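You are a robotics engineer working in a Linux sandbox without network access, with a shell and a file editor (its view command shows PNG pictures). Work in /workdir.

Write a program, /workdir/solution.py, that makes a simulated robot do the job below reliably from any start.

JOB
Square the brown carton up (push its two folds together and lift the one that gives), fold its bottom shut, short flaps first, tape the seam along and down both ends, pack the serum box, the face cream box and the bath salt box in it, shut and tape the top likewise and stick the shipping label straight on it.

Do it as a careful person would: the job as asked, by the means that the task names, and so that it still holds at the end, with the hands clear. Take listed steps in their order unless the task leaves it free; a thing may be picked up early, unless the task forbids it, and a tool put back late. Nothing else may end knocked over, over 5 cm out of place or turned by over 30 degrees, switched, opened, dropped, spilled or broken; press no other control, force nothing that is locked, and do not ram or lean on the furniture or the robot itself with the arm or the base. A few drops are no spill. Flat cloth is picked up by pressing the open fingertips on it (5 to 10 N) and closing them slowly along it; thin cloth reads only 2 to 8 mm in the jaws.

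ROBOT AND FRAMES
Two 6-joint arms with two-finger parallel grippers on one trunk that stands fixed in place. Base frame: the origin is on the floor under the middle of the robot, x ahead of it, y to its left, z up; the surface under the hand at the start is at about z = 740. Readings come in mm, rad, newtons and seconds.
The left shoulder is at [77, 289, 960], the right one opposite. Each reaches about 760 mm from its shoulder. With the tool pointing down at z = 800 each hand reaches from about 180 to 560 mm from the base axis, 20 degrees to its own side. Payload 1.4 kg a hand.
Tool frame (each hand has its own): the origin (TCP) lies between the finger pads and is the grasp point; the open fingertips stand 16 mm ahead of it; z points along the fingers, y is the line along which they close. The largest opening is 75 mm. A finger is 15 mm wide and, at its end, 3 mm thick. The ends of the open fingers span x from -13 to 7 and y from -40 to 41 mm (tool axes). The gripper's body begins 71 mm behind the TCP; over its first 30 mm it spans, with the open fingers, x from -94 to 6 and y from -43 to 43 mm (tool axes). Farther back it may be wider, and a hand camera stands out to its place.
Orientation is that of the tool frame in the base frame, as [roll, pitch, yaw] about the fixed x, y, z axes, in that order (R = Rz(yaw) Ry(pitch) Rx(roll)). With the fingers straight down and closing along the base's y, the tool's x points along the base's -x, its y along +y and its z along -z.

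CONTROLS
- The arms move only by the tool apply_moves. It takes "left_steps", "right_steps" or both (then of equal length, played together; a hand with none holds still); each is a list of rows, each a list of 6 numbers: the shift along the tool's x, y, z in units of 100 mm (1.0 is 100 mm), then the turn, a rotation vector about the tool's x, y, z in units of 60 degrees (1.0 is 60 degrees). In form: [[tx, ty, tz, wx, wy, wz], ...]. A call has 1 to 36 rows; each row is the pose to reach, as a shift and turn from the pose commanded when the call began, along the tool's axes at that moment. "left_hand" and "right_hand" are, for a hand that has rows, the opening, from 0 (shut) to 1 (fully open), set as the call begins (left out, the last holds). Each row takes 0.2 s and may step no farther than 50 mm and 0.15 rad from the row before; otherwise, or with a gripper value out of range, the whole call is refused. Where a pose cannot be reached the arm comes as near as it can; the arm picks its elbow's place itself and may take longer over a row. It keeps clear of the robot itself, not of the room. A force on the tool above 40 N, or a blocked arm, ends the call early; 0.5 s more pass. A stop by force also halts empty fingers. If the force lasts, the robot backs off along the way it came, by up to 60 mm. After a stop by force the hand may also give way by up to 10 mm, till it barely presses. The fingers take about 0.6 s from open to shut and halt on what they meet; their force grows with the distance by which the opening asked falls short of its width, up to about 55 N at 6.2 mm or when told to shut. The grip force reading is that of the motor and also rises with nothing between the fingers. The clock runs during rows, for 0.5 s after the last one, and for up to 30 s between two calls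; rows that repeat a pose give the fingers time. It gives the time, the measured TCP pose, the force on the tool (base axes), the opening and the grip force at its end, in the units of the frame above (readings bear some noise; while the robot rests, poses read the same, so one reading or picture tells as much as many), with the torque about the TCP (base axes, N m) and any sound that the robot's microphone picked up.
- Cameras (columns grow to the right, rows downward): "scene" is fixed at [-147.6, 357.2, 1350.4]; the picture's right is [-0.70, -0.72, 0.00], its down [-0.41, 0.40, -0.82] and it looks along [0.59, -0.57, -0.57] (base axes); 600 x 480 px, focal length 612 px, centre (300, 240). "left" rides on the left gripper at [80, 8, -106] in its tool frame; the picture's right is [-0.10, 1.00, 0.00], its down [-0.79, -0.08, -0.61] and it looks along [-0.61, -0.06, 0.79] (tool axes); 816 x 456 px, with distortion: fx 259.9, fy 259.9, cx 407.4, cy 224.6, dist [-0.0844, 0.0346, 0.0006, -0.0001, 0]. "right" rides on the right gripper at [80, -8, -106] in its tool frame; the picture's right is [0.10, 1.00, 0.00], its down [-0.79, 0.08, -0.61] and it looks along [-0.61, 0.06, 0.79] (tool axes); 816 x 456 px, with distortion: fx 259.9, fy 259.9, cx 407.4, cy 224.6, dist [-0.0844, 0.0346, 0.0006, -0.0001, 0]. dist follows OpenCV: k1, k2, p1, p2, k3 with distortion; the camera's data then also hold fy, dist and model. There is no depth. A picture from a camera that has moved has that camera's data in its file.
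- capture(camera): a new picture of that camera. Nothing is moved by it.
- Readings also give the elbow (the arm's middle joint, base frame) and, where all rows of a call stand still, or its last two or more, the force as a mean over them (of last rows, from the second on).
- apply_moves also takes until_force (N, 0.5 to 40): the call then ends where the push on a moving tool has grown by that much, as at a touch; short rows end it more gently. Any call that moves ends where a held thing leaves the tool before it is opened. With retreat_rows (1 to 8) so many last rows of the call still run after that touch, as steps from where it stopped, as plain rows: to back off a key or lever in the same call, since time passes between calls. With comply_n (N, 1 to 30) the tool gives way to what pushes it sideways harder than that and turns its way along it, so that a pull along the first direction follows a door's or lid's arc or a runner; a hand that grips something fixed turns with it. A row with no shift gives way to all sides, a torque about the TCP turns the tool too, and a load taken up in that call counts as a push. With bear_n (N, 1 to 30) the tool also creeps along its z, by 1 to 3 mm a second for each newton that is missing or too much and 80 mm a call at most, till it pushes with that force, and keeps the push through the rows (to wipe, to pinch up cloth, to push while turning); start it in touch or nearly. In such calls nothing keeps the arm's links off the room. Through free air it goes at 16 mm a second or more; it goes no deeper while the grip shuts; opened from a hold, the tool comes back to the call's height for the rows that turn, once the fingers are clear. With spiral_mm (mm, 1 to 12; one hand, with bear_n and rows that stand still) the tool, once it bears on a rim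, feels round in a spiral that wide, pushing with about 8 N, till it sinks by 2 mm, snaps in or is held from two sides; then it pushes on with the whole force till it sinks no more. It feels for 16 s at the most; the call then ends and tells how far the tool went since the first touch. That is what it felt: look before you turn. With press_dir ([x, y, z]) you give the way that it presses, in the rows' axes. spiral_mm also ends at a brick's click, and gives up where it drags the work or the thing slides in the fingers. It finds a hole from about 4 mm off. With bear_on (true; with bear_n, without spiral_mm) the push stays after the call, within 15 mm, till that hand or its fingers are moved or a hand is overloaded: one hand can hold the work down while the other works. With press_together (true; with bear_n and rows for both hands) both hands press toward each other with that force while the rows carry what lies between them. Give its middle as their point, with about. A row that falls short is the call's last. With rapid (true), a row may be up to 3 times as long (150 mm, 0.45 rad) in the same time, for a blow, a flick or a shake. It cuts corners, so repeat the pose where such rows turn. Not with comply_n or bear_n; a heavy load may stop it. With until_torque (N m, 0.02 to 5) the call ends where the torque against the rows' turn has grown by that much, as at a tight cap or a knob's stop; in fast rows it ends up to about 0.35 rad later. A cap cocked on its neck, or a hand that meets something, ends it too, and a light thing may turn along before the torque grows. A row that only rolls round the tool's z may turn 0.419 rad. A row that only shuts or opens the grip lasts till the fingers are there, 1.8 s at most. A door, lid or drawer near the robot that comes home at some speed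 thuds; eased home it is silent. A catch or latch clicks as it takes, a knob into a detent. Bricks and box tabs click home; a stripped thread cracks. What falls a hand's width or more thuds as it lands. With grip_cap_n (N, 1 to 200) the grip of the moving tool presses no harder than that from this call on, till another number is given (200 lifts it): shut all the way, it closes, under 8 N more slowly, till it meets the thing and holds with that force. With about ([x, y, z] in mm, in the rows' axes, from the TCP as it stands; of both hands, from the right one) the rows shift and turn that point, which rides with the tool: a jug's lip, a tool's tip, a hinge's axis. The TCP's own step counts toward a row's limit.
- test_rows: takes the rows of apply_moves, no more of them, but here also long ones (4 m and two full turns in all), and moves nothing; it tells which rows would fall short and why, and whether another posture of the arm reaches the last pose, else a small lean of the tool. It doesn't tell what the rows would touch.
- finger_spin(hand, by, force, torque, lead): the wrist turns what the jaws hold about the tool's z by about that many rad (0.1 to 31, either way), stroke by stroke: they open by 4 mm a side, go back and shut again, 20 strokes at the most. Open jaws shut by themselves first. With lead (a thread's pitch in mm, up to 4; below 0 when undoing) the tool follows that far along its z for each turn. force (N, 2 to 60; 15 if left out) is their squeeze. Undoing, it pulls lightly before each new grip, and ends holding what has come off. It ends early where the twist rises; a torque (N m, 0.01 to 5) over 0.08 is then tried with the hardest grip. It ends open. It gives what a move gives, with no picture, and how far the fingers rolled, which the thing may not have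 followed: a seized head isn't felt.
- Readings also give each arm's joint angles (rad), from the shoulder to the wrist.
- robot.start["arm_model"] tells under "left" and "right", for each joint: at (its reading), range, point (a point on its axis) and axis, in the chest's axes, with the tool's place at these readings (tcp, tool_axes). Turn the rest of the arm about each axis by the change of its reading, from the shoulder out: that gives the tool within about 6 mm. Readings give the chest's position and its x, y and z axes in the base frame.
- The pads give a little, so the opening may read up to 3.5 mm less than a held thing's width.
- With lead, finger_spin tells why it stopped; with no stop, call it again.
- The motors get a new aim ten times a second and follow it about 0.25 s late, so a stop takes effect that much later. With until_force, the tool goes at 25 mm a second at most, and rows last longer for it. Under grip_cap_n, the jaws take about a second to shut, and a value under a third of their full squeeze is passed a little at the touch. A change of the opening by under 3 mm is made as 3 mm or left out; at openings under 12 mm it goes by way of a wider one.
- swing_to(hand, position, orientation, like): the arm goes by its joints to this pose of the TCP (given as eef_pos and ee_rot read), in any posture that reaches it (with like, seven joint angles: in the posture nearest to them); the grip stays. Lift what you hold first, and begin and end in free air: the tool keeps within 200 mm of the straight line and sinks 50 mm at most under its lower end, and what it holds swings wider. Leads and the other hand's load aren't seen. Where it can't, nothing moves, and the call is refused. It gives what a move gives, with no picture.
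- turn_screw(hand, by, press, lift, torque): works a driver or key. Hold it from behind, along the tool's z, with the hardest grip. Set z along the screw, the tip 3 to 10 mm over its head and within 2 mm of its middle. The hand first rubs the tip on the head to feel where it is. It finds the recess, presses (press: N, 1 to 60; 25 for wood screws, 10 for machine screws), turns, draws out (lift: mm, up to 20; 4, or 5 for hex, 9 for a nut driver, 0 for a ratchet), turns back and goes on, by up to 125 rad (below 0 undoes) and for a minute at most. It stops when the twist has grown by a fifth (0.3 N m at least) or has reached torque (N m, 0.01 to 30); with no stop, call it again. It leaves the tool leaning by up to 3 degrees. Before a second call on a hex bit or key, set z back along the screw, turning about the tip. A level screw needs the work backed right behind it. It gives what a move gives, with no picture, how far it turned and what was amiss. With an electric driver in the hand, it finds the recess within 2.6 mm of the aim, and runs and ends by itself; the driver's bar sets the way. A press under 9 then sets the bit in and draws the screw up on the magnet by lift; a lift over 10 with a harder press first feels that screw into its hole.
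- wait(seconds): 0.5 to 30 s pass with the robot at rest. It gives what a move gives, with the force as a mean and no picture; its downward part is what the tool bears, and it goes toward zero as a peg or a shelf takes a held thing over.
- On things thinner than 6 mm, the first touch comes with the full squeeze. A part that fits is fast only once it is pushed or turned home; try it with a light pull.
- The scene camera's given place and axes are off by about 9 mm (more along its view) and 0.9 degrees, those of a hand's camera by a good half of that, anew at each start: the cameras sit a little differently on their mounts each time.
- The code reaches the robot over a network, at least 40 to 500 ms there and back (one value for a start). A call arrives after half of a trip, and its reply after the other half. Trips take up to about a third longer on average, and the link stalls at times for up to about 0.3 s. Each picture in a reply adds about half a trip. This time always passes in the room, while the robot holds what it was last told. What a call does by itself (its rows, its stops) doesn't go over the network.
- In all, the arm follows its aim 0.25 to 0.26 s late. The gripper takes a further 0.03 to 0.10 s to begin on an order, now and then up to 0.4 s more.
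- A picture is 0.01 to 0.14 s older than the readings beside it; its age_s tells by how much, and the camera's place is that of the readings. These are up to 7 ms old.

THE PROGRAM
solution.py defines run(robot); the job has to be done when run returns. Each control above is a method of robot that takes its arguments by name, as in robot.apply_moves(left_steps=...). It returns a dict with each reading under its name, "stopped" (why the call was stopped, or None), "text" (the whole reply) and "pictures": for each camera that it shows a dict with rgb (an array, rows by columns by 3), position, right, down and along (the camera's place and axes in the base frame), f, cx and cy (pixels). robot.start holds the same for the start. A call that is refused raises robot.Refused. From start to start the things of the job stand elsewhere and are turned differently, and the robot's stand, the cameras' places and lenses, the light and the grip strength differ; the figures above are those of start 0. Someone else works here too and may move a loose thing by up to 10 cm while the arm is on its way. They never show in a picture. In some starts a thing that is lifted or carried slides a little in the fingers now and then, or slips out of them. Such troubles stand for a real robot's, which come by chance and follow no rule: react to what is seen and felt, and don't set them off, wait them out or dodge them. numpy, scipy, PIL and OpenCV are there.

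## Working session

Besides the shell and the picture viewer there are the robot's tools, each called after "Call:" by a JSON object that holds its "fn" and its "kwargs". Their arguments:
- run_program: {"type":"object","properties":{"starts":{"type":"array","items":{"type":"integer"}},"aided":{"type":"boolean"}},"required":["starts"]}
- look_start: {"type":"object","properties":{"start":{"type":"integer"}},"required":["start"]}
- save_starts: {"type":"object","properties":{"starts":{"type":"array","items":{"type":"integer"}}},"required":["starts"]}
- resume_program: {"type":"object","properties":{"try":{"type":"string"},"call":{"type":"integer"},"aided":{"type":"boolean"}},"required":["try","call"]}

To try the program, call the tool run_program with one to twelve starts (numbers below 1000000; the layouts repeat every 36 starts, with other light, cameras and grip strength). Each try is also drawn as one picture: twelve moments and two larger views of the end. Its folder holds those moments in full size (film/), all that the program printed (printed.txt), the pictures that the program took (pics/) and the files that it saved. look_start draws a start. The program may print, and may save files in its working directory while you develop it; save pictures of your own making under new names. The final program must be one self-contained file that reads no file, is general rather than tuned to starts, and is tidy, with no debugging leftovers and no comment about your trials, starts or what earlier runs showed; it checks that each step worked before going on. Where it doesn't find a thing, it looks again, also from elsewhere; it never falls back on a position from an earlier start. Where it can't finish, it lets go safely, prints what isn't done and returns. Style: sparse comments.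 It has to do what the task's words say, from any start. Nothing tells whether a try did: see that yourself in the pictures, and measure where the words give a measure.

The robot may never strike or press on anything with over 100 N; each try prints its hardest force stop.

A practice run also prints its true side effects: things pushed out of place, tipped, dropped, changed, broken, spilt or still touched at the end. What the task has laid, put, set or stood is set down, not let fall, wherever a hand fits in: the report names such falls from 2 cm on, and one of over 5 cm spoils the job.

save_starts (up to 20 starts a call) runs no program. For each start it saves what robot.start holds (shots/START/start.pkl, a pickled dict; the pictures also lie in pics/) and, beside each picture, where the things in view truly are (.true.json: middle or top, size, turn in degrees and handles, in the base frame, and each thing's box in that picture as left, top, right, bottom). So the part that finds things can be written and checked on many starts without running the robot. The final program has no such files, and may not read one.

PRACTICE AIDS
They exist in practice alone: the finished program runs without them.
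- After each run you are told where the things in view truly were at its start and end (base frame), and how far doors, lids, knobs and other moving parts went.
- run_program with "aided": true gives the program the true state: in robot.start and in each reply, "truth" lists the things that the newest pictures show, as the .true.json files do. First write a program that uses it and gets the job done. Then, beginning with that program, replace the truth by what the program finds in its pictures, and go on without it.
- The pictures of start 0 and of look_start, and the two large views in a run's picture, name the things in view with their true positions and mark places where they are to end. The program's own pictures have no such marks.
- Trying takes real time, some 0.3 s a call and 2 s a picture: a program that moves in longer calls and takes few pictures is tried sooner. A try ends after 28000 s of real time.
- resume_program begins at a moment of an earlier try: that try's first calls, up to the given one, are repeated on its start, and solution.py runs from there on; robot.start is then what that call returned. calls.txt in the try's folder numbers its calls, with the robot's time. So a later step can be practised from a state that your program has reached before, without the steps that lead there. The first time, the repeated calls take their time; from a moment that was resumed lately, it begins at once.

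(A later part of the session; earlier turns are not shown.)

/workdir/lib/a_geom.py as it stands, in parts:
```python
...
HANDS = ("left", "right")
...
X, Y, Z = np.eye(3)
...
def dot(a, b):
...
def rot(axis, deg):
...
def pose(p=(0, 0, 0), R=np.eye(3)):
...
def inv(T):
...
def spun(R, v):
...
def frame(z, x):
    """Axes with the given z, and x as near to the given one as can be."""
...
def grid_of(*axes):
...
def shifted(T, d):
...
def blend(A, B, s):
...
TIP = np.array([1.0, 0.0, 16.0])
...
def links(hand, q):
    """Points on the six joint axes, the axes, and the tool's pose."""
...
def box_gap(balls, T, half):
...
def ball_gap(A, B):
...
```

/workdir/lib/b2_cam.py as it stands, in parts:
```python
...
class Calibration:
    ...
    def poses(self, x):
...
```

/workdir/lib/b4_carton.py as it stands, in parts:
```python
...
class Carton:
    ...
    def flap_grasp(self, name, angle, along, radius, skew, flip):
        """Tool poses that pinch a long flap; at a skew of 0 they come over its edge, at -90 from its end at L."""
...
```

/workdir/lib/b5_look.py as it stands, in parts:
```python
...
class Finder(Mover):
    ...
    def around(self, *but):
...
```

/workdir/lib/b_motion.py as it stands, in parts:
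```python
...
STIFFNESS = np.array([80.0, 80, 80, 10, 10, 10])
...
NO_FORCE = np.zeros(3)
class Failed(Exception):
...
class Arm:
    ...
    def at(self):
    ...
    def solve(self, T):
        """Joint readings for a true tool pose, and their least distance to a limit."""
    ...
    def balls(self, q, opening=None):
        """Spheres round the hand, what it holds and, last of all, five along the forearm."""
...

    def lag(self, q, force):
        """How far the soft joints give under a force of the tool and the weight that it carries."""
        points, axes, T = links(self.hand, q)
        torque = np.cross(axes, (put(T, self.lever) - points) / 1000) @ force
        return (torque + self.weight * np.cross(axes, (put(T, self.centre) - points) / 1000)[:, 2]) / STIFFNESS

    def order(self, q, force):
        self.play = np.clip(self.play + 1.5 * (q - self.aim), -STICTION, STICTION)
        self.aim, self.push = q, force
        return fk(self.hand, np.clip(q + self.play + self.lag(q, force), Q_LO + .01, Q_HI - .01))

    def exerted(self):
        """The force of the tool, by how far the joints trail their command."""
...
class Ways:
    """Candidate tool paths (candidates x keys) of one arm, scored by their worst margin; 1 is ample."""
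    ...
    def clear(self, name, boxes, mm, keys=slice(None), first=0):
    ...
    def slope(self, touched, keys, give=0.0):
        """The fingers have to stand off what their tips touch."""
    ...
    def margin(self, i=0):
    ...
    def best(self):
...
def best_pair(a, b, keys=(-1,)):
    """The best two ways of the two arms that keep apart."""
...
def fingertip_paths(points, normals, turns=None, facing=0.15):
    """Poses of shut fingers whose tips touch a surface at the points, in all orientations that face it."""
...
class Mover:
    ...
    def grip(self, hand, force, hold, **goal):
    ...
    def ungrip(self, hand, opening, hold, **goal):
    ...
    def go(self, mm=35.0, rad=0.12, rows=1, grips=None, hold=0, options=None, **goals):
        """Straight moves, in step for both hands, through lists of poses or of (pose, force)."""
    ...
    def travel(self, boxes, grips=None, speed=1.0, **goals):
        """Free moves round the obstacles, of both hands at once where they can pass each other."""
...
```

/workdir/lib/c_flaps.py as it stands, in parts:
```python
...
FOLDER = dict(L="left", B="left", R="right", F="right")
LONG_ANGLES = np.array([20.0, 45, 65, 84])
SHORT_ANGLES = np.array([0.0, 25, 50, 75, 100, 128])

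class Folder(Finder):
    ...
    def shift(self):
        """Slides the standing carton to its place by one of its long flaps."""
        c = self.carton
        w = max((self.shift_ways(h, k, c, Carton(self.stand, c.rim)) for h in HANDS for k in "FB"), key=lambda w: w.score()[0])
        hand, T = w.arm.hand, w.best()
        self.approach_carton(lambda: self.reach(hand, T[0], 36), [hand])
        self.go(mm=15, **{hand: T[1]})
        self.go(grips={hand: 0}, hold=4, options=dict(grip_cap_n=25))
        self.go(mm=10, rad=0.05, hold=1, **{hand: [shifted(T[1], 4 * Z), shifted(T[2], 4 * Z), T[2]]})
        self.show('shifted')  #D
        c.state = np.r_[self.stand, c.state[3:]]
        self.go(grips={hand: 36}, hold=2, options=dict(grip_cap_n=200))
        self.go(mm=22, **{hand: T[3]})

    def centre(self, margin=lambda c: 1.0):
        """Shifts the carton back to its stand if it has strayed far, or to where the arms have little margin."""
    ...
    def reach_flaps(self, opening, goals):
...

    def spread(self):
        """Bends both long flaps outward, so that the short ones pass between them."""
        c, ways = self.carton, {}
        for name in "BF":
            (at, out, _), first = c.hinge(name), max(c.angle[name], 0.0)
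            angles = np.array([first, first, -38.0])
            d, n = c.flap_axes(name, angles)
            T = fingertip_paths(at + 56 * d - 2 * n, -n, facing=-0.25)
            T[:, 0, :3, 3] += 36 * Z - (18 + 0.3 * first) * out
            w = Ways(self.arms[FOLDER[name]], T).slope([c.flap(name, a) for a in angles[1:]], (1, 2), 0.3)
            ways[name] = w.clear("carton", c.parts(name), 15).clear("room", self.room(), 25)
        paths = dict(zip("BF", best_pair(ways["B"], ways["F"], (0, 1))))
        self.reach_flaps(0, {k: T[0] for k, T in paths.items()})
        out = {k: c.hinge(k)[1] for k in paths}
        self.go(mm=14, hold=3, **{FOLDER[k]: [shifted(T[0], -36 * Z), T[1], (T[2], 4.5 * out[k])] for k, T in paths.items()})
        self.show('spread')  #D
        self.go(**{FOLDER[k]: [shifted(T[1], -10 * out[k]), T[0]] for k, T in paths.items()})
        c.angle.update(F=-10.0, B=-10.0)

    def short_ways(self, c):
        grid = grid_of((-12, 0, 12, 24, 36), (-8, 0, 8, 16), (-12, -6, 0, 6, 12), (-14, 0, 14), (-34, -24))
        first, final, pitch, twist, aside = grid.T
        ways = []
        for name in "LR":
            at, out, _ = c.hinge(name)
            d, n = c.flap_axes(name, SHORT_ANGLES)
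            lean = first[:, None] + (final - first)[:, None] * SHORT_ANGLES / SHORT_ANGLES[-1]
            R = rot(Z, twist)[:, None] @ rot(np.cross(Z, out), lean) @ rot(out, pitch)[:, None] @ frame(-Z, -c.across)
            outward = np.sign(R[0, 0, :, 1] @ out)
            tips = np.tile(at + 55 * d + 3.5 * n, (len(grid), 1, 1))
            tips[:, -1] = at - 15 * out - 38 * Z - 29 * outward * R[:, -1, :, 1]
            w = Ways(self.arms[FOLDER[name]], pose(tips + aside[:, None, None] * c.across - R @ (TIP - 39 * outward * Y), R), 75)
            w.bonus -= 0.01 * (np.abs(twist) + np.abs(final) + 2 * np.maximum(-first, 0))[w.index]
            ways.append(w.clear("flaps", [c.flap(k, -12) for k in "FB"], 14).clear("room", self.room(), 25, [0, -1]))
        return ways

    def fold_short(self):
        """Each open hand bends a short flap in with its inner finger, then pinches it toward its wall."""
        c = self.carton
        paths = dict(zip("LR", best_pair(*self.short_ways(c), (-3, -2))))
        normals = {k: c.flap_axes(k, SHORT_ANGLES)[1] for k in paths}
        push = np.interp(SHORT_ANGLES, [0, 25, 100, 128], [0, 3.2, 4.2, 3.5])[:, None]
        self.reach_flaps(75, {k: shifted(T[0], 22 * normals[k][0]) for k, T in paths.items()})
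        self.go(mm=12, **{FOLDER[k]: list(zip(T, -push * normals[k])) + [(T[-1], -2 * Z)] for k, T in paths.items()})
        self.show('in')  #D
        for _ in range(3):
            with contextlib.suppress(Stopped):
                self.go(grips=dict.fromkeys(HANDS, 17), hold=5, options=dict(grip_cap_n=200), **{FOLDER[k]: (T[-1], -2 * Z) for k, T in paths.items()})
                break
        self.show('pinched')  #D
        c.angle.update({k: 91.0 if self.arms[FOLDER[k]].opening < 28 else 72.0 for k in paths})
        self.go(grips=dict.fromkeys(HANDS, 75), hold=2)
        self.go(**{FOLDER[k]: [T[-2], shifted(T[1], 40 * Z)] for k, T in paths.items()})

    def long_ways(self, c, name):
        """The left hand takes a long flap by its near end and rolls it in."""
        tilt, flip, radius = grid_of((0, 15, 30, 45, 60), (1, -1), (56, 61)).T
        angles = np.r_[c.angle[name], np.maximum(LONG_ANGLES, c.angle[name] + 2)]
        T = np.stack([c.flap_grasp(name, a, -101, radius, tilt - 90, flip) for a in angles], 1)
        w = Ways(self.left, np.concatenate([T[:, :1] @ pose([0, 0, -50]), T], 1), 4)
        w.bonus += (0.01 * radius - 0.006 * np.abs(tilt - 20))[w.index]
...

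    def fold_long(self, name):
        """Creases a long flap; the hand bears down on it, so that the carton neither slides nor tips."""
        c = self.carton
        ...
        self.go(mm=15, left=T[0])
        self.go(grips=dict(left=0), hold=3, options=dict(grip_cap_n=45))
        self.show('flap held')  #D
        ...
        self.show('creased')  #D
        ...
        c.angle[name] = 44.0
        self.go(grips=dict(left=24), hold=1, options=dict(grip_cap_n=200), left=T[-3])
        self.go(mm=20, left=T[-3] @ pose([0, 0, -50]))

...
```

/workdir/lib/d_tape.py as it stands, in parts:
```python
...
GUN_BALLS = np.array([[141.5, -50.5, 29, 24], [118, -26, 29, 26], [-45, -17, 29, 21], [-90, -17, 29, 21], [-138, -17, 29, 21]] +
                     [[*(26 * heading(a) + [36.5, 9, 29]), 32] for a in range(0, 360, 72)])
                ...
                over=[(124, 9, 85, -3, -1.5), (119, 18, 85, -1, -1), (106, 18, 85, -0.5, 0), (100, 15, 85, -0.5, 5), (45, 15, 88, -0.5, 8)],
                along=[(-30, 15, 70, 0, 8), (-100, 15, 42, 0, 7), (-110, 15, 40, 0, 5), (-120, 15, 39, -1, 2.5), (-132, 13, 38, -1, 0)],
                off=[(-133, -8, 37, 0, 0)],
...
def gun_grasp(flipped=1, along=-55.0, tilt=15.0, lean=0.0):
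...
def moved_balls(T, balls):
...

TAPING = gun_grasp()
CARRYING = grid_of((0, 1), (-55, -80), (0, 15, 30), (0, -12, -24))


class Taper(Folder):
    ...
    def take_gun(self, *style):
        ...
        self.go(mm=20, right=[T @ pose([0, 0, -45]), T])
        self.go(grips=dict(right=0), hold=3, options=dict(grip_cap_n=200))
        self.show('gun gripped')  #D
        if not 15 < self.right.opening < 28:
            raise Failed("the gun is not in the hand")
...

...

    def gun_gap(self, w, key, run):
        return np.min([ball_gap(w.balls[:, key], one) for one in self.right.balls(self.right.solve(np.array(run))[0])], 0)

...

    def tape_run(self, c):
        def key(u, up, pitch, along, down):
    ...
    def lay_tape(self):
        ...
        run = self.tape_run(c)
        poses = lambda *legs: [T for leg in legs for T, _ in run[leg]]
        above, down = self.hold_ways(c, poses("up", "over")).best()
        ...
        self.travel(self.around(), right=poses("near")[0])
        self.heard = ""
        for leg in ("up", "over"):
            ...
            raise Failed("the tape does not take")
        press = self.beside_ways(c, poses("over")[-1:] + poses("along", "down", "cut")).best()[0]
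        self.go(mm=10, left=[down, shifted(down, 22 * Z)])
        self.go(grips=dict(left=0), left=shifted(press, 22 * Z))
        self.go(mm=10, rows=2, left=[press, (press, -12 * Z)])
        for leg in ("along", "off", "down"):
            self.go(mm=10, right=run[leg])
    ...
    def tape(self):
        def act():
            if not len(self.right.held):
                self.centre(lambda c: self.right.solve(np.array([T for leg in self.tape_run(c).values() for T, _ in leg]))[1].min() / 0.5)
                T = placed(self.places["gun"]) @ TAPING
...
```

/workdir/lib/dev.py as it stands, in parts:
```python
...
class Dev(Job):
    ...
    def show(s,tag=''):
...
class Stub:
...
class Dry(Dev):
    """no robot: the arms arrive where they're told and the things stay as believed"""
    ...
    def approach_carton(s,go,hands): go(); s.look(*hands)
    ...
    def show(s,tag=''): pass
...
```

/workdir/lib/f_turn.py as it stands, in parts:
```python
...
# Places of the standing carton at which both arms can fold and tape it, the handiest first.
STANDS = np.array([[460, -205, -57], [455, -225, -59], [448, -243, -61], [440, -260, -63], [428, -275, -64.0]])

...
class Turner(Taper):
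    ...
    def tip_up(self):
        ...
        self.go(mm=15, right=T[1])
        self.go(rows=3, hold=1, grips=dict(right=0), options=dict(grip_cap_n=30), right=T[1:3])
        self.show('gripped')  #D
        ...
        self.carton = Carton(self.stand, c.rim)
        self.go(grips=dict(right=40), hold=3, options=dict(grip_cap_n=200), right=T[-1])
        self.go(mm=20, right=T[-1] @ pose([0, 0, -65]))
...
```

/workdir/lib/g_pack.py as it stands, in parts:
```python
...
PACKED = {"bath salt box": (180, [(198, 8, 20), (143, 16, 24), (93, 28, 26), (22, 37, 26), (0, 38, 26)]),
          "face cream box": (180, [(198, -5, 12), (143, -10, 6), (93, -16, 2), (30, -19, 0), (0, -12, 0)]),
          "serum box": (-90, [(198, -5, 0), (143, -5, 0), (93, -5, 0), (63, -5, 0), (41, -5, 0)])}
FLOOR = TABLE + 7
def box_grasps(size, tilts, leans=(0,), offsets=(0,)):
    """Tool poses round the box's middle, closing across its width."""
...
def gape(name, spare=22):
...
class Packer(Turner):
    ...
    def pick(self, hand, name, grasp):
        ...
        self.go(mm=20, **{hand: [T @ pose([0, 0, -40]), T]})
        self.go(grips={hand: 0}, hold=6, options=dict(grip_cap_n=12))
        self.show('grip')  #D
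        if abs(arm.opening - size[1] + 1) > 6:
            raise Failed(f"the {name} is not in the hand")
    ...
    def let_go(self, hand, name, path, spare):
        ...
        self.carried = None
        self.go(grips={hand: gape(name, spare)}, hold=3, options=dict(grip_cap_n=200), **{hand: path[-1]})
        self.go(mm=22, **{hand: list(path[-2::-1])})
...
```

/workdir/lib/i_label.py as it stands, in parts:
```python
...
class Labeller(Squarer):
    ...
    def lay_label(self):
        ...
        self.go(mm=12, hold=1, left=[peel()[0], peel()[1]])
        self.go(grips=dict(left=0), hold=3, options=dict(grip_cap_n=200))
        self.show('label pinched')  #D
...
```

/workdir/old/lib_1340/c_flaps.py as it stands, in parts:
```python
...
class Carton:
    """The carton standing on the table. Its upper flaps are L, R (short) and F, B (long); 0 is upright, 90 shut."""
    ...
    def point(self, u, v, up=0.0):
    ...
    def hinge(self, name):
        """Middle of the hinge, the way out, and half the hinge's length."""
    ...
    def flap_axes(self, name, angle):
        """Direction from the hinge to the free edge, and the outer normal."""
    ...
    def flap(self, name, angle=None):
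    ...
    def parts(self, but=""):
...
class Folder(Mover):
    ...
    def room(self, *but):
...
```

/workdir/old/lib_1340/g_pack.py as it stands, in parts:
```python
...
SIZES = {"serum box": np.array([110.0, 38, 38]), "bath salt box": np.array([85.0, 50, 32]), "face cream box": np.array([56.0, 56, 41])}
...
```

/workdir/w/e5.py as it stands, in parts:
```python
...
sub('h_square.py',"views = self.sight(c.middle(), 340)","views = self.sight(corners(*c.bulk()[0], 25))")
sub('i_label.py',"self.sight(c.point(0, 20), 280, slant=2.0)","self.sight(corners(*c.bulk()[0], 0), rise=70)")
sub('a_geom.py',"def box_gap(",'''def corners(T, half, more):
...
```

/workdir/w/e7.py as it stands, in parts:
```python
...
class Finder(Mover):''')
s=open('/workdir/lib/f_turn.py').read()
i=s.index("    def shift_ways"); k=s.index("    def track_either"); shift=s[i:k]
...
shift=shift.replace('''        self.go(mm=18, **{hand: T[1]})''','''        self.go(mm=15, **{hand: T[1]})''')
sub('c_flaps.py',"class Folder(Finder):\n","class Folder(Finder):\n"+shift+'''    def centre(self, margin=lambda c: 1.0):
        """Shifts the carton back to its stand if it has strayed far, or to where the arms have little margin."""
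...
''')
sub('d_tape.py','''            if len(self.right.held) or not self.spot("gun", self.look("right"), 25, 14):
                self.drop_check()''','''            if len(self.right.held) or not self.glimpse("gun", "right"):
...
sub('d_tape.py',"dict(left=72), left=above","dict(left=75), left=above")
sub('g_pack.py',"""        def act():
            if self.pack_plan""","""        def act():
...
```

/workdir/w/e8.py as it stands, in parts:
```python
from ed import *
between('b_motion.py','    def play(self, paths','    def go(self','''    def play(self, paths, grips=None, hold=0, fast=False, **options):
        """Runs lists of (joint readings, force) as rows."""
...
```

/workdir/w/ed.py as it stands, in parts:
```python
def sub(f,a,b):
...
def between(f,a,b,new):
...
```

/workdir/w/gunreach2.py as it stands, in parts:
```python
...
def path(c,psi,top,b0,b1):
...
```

```bash
cd /workdir/w; cat > e9.py <<'E'
from ed import *
between('b_motion.py','    def lag(self','    def order(self','''    def lag(self, q, force):
        """How far the soft joints give under a force of the tool and the weight that it carries."""
        points, axes, T = links(self.hand, q)
        levers = lambda p: np.cross(axes, ((T[..., :3, 3] + spun(T, p))[..., None, :] - points) / 1000)
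        return (dot(levers(self.lever), force[..., None, :]) + self.weight * levers(self.centre)[..., 2]) / STIFFNESS

    def told(self, T, force):
        """Spheres round the bare arm as it is commanded; by this the robot judges whether the arms would meet."""
        q = self.solve(T)[0]
        return np.delete(self.balls(q + self.lag(q, force), 26.0), slice(-5 - len(self.held), -5), -2)

''')
f='c_flaps.py'
sub(f,"self.go(grips={hand: 0}, hold=4, options=dict(grip_cap_n=25))","self.grip(hand, 25, 4)")
sub(f,"self.go(grips={hand: 36}, hold=2, options=dict(grip_cap_n=200))","self.ungrip(hand, 36, 2)")
sub(f,"self.go(grips=dict(left=0), hold=3, options=dict(grip_cap_n=45))",'self.grip("left", 45, 3)')
sub(f,"self.go(grips=dict(left=24), hold=1, options=dict(grip_cap_n=200), left=T[-3])",'self.ungrip("left", 24, 1, left=T[-3])')
sub(f,'''        for _ in range(3):
            with contextlib.suppress(Stopped):
                self.go(grips=dict.fromkeys(HANDS, 17), hold=5, options=dict(grip_cap_n=200), **{FOLDER[k]: (T[-1], -2 * Z) for k, T in paths.items()})
                break
''','''        self.go(grips=dict.fromkeys(HANDS, 17), hold=5, options=dict(grip_cap_n=200))
''')
between(f,'    def spread(self','    def short_ways','''    def spread(self):
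        """Bends both long flaps outward, so that the short ones pass between them."""
        c, ways = self.carton, {}
        for name, keys in SPREADING.items():
            (at, out, _), first = c.hinge(name), max(c.angle[name], 0.0)
            radius, angles = keys[:, :1], keys[:, 1] + first * keys[:, 3]
            d, n = c.flap_axes(name, angles)
            T = fingertip_paths(at + radius * d - 2 * n, -n, facing=-0.45)
            T[:, 0, :3, 3] -= (12 + 0.3 * first) * out
            pushing = np.flatnonzero(keys[:, 2])
            w = Ways(self.arms[FOLDER[name]], T).slope([c.flap(name, a) for a in angles[pushing]], pushing, 0.2)
            ways[name] = w.clear("carton", c.parts(name), 15).clear("room", self.room(), 25)
        paths = dict(zip("BF", best_pair(ways["B"], ways["F"], (0, 1, 4))))
        self.reach_flaps(0, {k: T[0] for k, T in paths.items()})
        self.go(mm=11, rows=2, **{FOLDER[k]: list(zip(T, SPREADING[k][:, 2:3] * c.hinge(k)[1])) for k, T in paths.items()})
        self.show('spread')  #D
        self.go(**{FOLDER[k]: T[0] for k, T in paths.items()})
        c.angle.update(F=-14.0, B=-14.0)

''')
sub(f,'''SHORT_ANGLES = np''','''# Radius, angle, push and the share of the flap's first angle. In turn one finger backs its flap low down while the other bends its own.
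SPREADING = dict(F=np.array([(94, 0, 0, 1), (62, 6, 0, 1), (62, -32, 6, 0), (62, -32, 6, 0), (62, -4, 0, 0), (38, -2, 0, 0), (38, -24, 6, 0),
                             (38, -24, 6, 0), (38, 2, 0, 0)]),
                 B=np.array([(94, 0, 0, 1), (38, 10, 0, 1), (38, -12, 6, 1), (38, -12, 6, 1), (38, 6, 0, 1), (62, 4, 0, 1), (62, -32, 6, 0),
                             (62, -32, 6, 0), (62, -2, 0, 0)]))
SHORT_ANGLES = np''')
between(f,'        tilt, flip, radius = grid_of','    def fold_long','''        tilt, flip = grid_of((4, 8, 12, 16, 22, 30), (1, -1)).T
        angles = np.r_[c.angle[name], np.maximum(LONG_ANGLES, c.angle[name] + 2)]
        T = np.stack([c.flap_grasp(name, a, -103, 61, tilt - 90, flip) for a in angles], 1)
        w = Ways(self.left, np.concatenate([T[:, :1] @ pose([0, 0, -50]), T], 1), 4)
        w.margins["reach"] = w.margins["reach"] + 0.7
        return w.clear("flap", [c.flap("F" if name == "B" else "B")], 20).clear("room", self.room(), 25)

''')
f='d_tape.py'
sub(f,'''        self.go(grips=dict(right=0), hold=3, options=dict(grip_cap_n=200))
        self.show('gun gripped')  #D
        if not 15 < self.right.opening < 28:''','''        width = self.grip("right", 200, 3)
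        self.show('gun gripped')  #D
        if not 15 < width < 28:''')
between(f,'    def gun_gap(self','    def tape_run(self','''    def off_the_run(self, w, key, run):
        """Scores the left hand's ways by their distance from the gun and from the right arm."""
        T, forces = (np.array(part) for part in zip(*run))
        told = self.left.told(w.T[:, key], -HOLDING * Z)
        w.margins["arm"] = (np.min([ball_gap(told, one) for one in self.right.told(T, forces)], 0) - 36) / 18
        w.margins["gun"] = (np.min([ball_gap(w.balls[:, key], one) for one in moved_balls(T @ inv(TAPING), GUN_BALLS)], 0) - 5) / 22
        return w.clear("room", self.room(), 25)

    def hold_ways(self, c, run):
        """Where the left hand can press both long flaps down, a finger on each."""
        flip, lean, side, twist = grid_of((1, -1), (10, 20, 30, 40, 50), (-6, 0, 6), (-12, 0, 12)).T
        R = rot(Z, twist) @ rot(-c.v, lean) @ rot(c.u, side) @ frame(-Z, flip[:, None] * c.u)
        w = Ways(self.left, pose(c.point(-68, 0) + np.array([62, 20, 4])[:, None] * Z - (R @ TIP)[:, None], R[:, None]), 30)
        w.bonus -= (0.04 * np.abs(side) + 0.02 * np.abs(twist) + 0.015 * lean)[w.index]
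        return self.off_the_run(w, 2, run["up"] + run["over"])

    def beside_ways(self, c, run):
        """Where the left hand can press on the far flap while the gun passes."""
        spots = [c.point(u, v, 3)[None] for u in (-45, -15, 15) for v in (56, 63)]
        w = Ways(self.left, np.concatenate([fingertip_paths(p, Z[None], facing=0.45) for p in spots]), 0.0, 2000)
        w.bonus += -0.5 * w.T[:, 0, 2, 2] - 0.003 * np.abs((w.T[:, 0, :3, 3] - c.point(0, 0)) @ c.u)
        return self.off_the_run(w.slope([c.flap("B", 90)], [0]), 0, run["over"][-1:] + run["along"] + run["down"] + run["cut"])

    def tape_margin(self, c):
        run = self.tape_run(c)
        reach = self.right.solve(np.array([T for leg in run.values() for T, _ in leg]))[1].min()
        return min(reach / 0.4, self.beside_ways(c, run).margin() - 0.25)

''')
between(f,'        poses = lambda *legs','        self.heard = ""','''        (above, halfway, down), (press,) = self.hold_ways(c, run).best(), self.beside_ways(c, run).best()
        self.approach_carton(lambda: self.travel(self.around(), dict(left=75), left=above), ["left"])
        self.go(mm=10, left=[(blend(above, halfway, 0.5), NO_FORCE), (halfway, -7 * Z)])
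        self.show('halfway')  #D
        self.go(rows=3, grips=dict(left=26), left=(down, -13 * Z))
        self.show('held')  #D
        if self.left.at[2, 3] > down[2, 3] + 12:
            raise Failed("the flaps do not go down")
        c.angle.update(F=90.0, B=90.0)
        self.travel(self.around(), right=run["near"][0][0])
''')
sub(f,'''        press = self.beside_ways(c, poses("over")[-1:] + poses("along", "down", "cut")).best()[0]
        self.go(mm=10, left=[down, shifted(down, 22 * Z)])
        self.go(grips=dict(left=0), left=shifted(press, 22 * Z))
        self.go(mm=10, rows=2, left=[press, (press, -12 * Z)])
''','''        self.go(mm=14, left=[down, shifted(down, 30 * Z)])
        self.go(grips=dict(left=0), left=shifted(press, 30 * Z))
        self.go(mm=12, rows=3, left=[press, (press, -HOLDING * Z)])
        self.show('beside')  #D
''')
sub(f,"self.centre(lambda c: self.right.solve(np.array([T for leg in self.tape_run(c).values() for T, _ in leg]))[1].min() / 0.5)","self.centre(self.tape_margin)")
sub(f,"TAPING = gun_grasp()\n","TAPING = gun_grasp()\nHOLDING = 12.0\n")
sub(f,"along=[(-30, 15, 70, 0, 8), (-100","along=[(-30, 15, 68, 0, 8), (-65, 15, 54, 0, 8), (-100")
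f='f_turn.py'
sub(f,"self.go(rows=3, hold=1, grips=dict(right=0), options=dict(grip_cap_n=30), right=T[1:3])",'self.grip("right", 30, 1, rows=3, right=T[1:3])')
sub(f,"self.go(grips=dict(right=40), hold=3, options=dict(grip_cap_n=200), right=T[-1])",'self.ungrip("right", 40, 3, right=T[-1])')
sub(f,"STANDS = np.array([[460, -205, -57], [455, -225, -59], [448, -243, -61], [440, -260, -63], [428, -275, -64.0]])",
 "STANDS = np.array([[466, -220, -53], [460, -235, -55], [450, -250, -57], [440, -265, -58], [428, -280, -60.0]])")
f='g_pack.py'
sub(f,'''        self.go(grips={hand: 0}, hold=6, options=dict(grip_cap_n=12))
        self.show('grip')  #D
        if abs(arm.opening - size[1] + 1) > 6:''','''        width = self.grip(hand, 12, 6)
        self.show('grip')  #D
        if abs(width - size[1] + 1) > 6:''')
sub(f,"self.go(grips={hand: gape(name, spare)}, hold=3, options=dict(grip_cap_n=200), **{hand: path[-1]})","self.ungrip(hand, gape(name, spare), 3, **{hand: path[-1]})")
sub('i_label.py',"self.go(grips=dict(left=0), hold=3, options=dict(grip_cap_n=200))",'self.grip("left", 200, 3)')
E
python e9.py; cat dryall.sh; cat > t_pack.py <<'E'
import sys; sys.path.insert(0,'/workdir/lib')
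from dev import *
j=Dry(Stub()); c=Carton([466,-220,-53],ON_BOTTOM,F=-14,B=-14)
for name,(turn,way) in PACKED.items():
    size=SIZES[name]; print(name)
    for tilt in (-20,-15,-10,-5,0,5,10,15,20):
        o=f'{tilt:4d}'
        for sh in (-24,-16,-8,0,8,16,24):
            G,grid=box_grasps(size,(tilt,),offsets=(8,) if turn<0 else (0,)); G=G[0]
            T=np.array([pose(np.r_[c.point(sh,across)[:2],FLOOR+height+np.abs((R:=rot(c.u,lean)@rot(Z,c.yaw+turn))[2])@size/2],R) for height,across,lean in way])@G
            q,r=j.right.solve(T); B=j.right.balls(q,gape(name,9)); g=np.array([box_gap(B,*b) for b in c.parts()]); k=np.unravel_index(g.argmin(),g.shape)
            o+=f' | {g.min():3.0f} {"LRFBlrfb"[k[0]]}{k[1]}:{k[2]:2d} r{r.min():.1f}'
        print(o)
E
python t_pack.py
```

```text
cd /workdir; for k in ${@:-0 1 3 4 6 9 11 17 22 23 30 32}; do python lib/dev.py $k; done > w/dryA.txt 2>&1; grep -E "layout|RETRY|failed|CURVE|flat |views|Error" w/dryA.txt | cut -c1-120 | tr '\n' ' ' | sed 's/######## /\n/g; s/, /,/g; s/  */ /g; s/\.0//g'; echo
bath salt box
 -20 | -10 r4:32 r0.2 | -18 r4:32 r0.2 | -26 r4:32 r0.2 | -34 r4:32 r0.2 | -42 r4:32 r0.1 | -46 r4:32 r0.1 | -38 r4:32 r0.1
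 -15 |   2 r4:32 r0.3 |  -6 r4:32 r0.3 | -14 r4:32 r0.3 | -21 r4:32 r0.3 | -29 r4:32 r0.2 | -37 r4:32 r0.2 | -42 r4:32 r0.2
 -10 |  -1 l4:33 r0.4 |   7 B4:15 r0.4 |   1 r4:32 r0.4 |  -7 r4:32 r0.3 | -15 r4:32 r0.3 | -22 r4:32 r0.3 | -29 r4:32 r0.3
  -5 | -12 l4:33 r0.5 |  -4 l4:33 r0.4 |   4 l4:33 r0.4 |   7 B4: 3 r0.4 |  -0 r3:29 r0.4 |  -8 r4:29 r0.4 | -16 r3:29 r0.4
   0 | -23 l4:33 r0.5 | -15 l4:33 r0.5 |  -7 l4:33 r0.5 |   1 l4:33 r0.5 |   7 r3:29 r0.5 |  -1 r3:29 r0.5 |  -9 r3:29 r0.4
   5 | -18 l3:33 r0.6 | -26 l3:33 r0.6 | -18 l3:33 r0.6 | -10 l3:33 r0.5 |  -2 l4:33 r0.5 |   6 r3:15 r0.5 |  -2 r4:15 r0.5
  10 |  -9 l4:33 r0.6 | -17 l4:33 r0.6 | -25 l4:33 r0.6 | -19 l4:33 r0.6 | -11 l4:33 r0.6 |  -3 l3:33 r0.6 |   3 r4:15 r0.6
  15 |  -4 l3:34 r0.7 |  -8 l3:33 r0.7 | -16 l3:33 r0.7 | -24 l3:33 r0.7 | -20 l4:33 r0.7 | -12 l3:33 r0.7 |  -4 l3:33 r0.7
  20 |  -9 l3:34 r0.7 |  -5 l3:34 r0.7 |  -8 l3:33 r0.7 | -16 l4:33 r0.7 | -24 l3:33 r0.7 | -20 l3:33 r0.7 | -12 l3:33 r0.7
face cream box
 -20 |  -8 r4:32 r0.0 | -16 r4:32 r0.0 | -23 r4:32 r0.0 | -29 r4:32 r-0.0 | -34 r4:32 r-0.1 | -34 r4:32 r-0.1 | -33 r4:31 r-0.1
 -15 |  -1 F3:14 r0.1 |  -1 r4:32 r0.1 |  -8 r4:32 r0.1 | -15 r4:32 r0.1 | -20 r4:32 r0.0 | -24 r4:32 r0.0 | -26 r4:32 r-0.0
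 -10 |  -0 l4:33 r0.2 |  -0 f3:14 r0.2 |  -0 f3:14 r0.2 |  -0 f3:14 r0.1 |  -7 r3:28 r0.1 | -15 r4:30 r0.1 | -16 r4:32 r0.1
  -5 | -12 l4:33 r0.3 |  -4 l4:33 r0.2 |   1 f3:14 r0.2 |   1 f3:14 r0.2 |  -0 r4:30 r0.2 |  -8 r4:29 r0.2 | -16 r4:30 r0.2
   0 | -23 l4:33 r0.3 | -15 l4:33 r0.3 |  -7 l4:33 r0.3 |   1 l4:33 r0.3 |   3 f3:14 r0.3 |  -1 r4:30 r0.3 |  -9 r4:28 r0.2
   5 | -18 l4:33 r0.4 | -26 l4:33 r0.4 | -18 l4:33 r0.3 | -10 l4:33 r0.3 |  -2 l4:33 r0.3 |   5 f3:14 r0.3 |  -2 r3:15 r0.3
  10 |  -9 l4:33 r0.4 | -17 l4:33 r0.4 | -25 l4:33 r0.4 | -19 l4:33 r0.4 | -11 l4:33 r0.4 |  -3 l4:33 r0.4 |   3 r4:14 r0.4
  15 |  -4 l4:34 r0.5 |  -8 l4:33 r0.5 | -16 l3:33 r0.5 | -24 l3:33 r0.5 | -20 l3:33 r0.5 | -12 l3:33 r0.4 |  -4 l3:33 r0.4
  20 |  -9 l4:34 r0.5 |  -5 l4:34 r0.5 |  -8 l4:33 r0.5 | -16 l4:33 r0.5 | -24 l4:33 r0.5 | -20 l3:33 r0.5 | -12 l4:33 r0.5
serum box
 -20 | -16 b3:28 r-0.8 | -16 b3:29 r-0.9 | -16 b3:29 r-1.0 | -16 b3:29 r-1.0 | -16 b3:29 r-1.1 | -16 b3:30 r-1.2 | -16 b3:30 r-1.3
 -15 | -16 b4:28 r-0.5 | -16 b4:29 r-0.5 | -16 b4:29 r-0.6 | -16 b4:29 r-0.7 | -16 b4:29 r-0.8 | -16 b4:30 r-0.9 | -16 b4:30 r-0.9
 -10 |  -9 b4:29 r-0.4 |  -9 b4:29 r-0.5 |  -9 b4:29 r-0.5 |  -9 b4:29 r-0.5 |  -9 b4:28 r-0.4 |  -9 b4:28 r-0.5 |  -9 b4:28 r-0.6
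  -5 |  -1 b4:28 r-0.2 |  -1 b4:29 r-0.2 |  -1 b4:29 r-0.2 |  -1 b4:29 r-0.2 |  -1 b4:29 r-0.3 |  -1 b4:30 r-0.3 |  -1 b4:28 r-0.4
   0 |   2 b4:15 r-0.0 |   2 b4:15 r-0.0 |   2 b4:15 r-0.0 |   2 b4:15 r-0.1 |   2 b4:15 r-0.1 |   2 b4:15 r-0.1 |   2 b4:14 r-0.1
   5 |   1 f4:33 r0.1 |   1 f4:33 r0.1 |   1 f4:33 r0.1 |   1 f4:33 r0.1 |   1 f4:33 r0.1 |   1 f4:33 r0.1 |   1 f4:33 r0.0
  10 |   1 f4:33 r0.2 |   1 f4:33 r0.2 |   1 f4:33 r0.2 |   1 f4:33 r0.2 |   1 f4:33 r0.2 |   1 f4:33 r0.2 |   1 f4:33 r0.2
  15 |   6 f4:34 r0.4 |   6 f4:34 r0.4 |   6 f4:34 r0.3 |   6 f4:34 r0.3 |   6 f4:34 r0.3 |   6 f4:34 r0.3 |   6 f4:34 r0.3
  20 |   1 f4:34 r0.5 |   1 f4:34 r0.5 |   1 f4:34 r0.5 |   1 f4:34 r0.5 |   1 f4:34 r0.4 |   1 f4:34 r0.4 |   1 f4:34 r0.4
```

```bash
cd /workdir; wc -l lib/*.py; ls runs | tail -30
```

```text
   209 lib/a_geom.py
   197 lib/b2_cam.py
   245 lib/b3_find.py
   132 lib/b4_carton.py
   188 lib/b5_look.py
   333 lib/b_motion.py
   149 lib/c_flaps.py
   210 lib/d_tape.py
   132 lib/dev.py
   111 lib/f_turn.py
   163 lib/g_pack.py
   205 lib/h_square.py
    79 lib/i_label.py
    53 lib/j_job.py
  2406 total
075_start17
075_start22
075_start23
075_start3
075_start30
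075_start32
075_start4
075_start6
075_start9
076_start0
076_start1
076_start17
076_start22
076_start23
076_start3
076_start30
076_start32
076_start4
076_start9
077_start4
078_start4
079_start4
080_start0
080_start1
080_start17
080_start23
080_start30
080_start32
080_start4
080_start9
```

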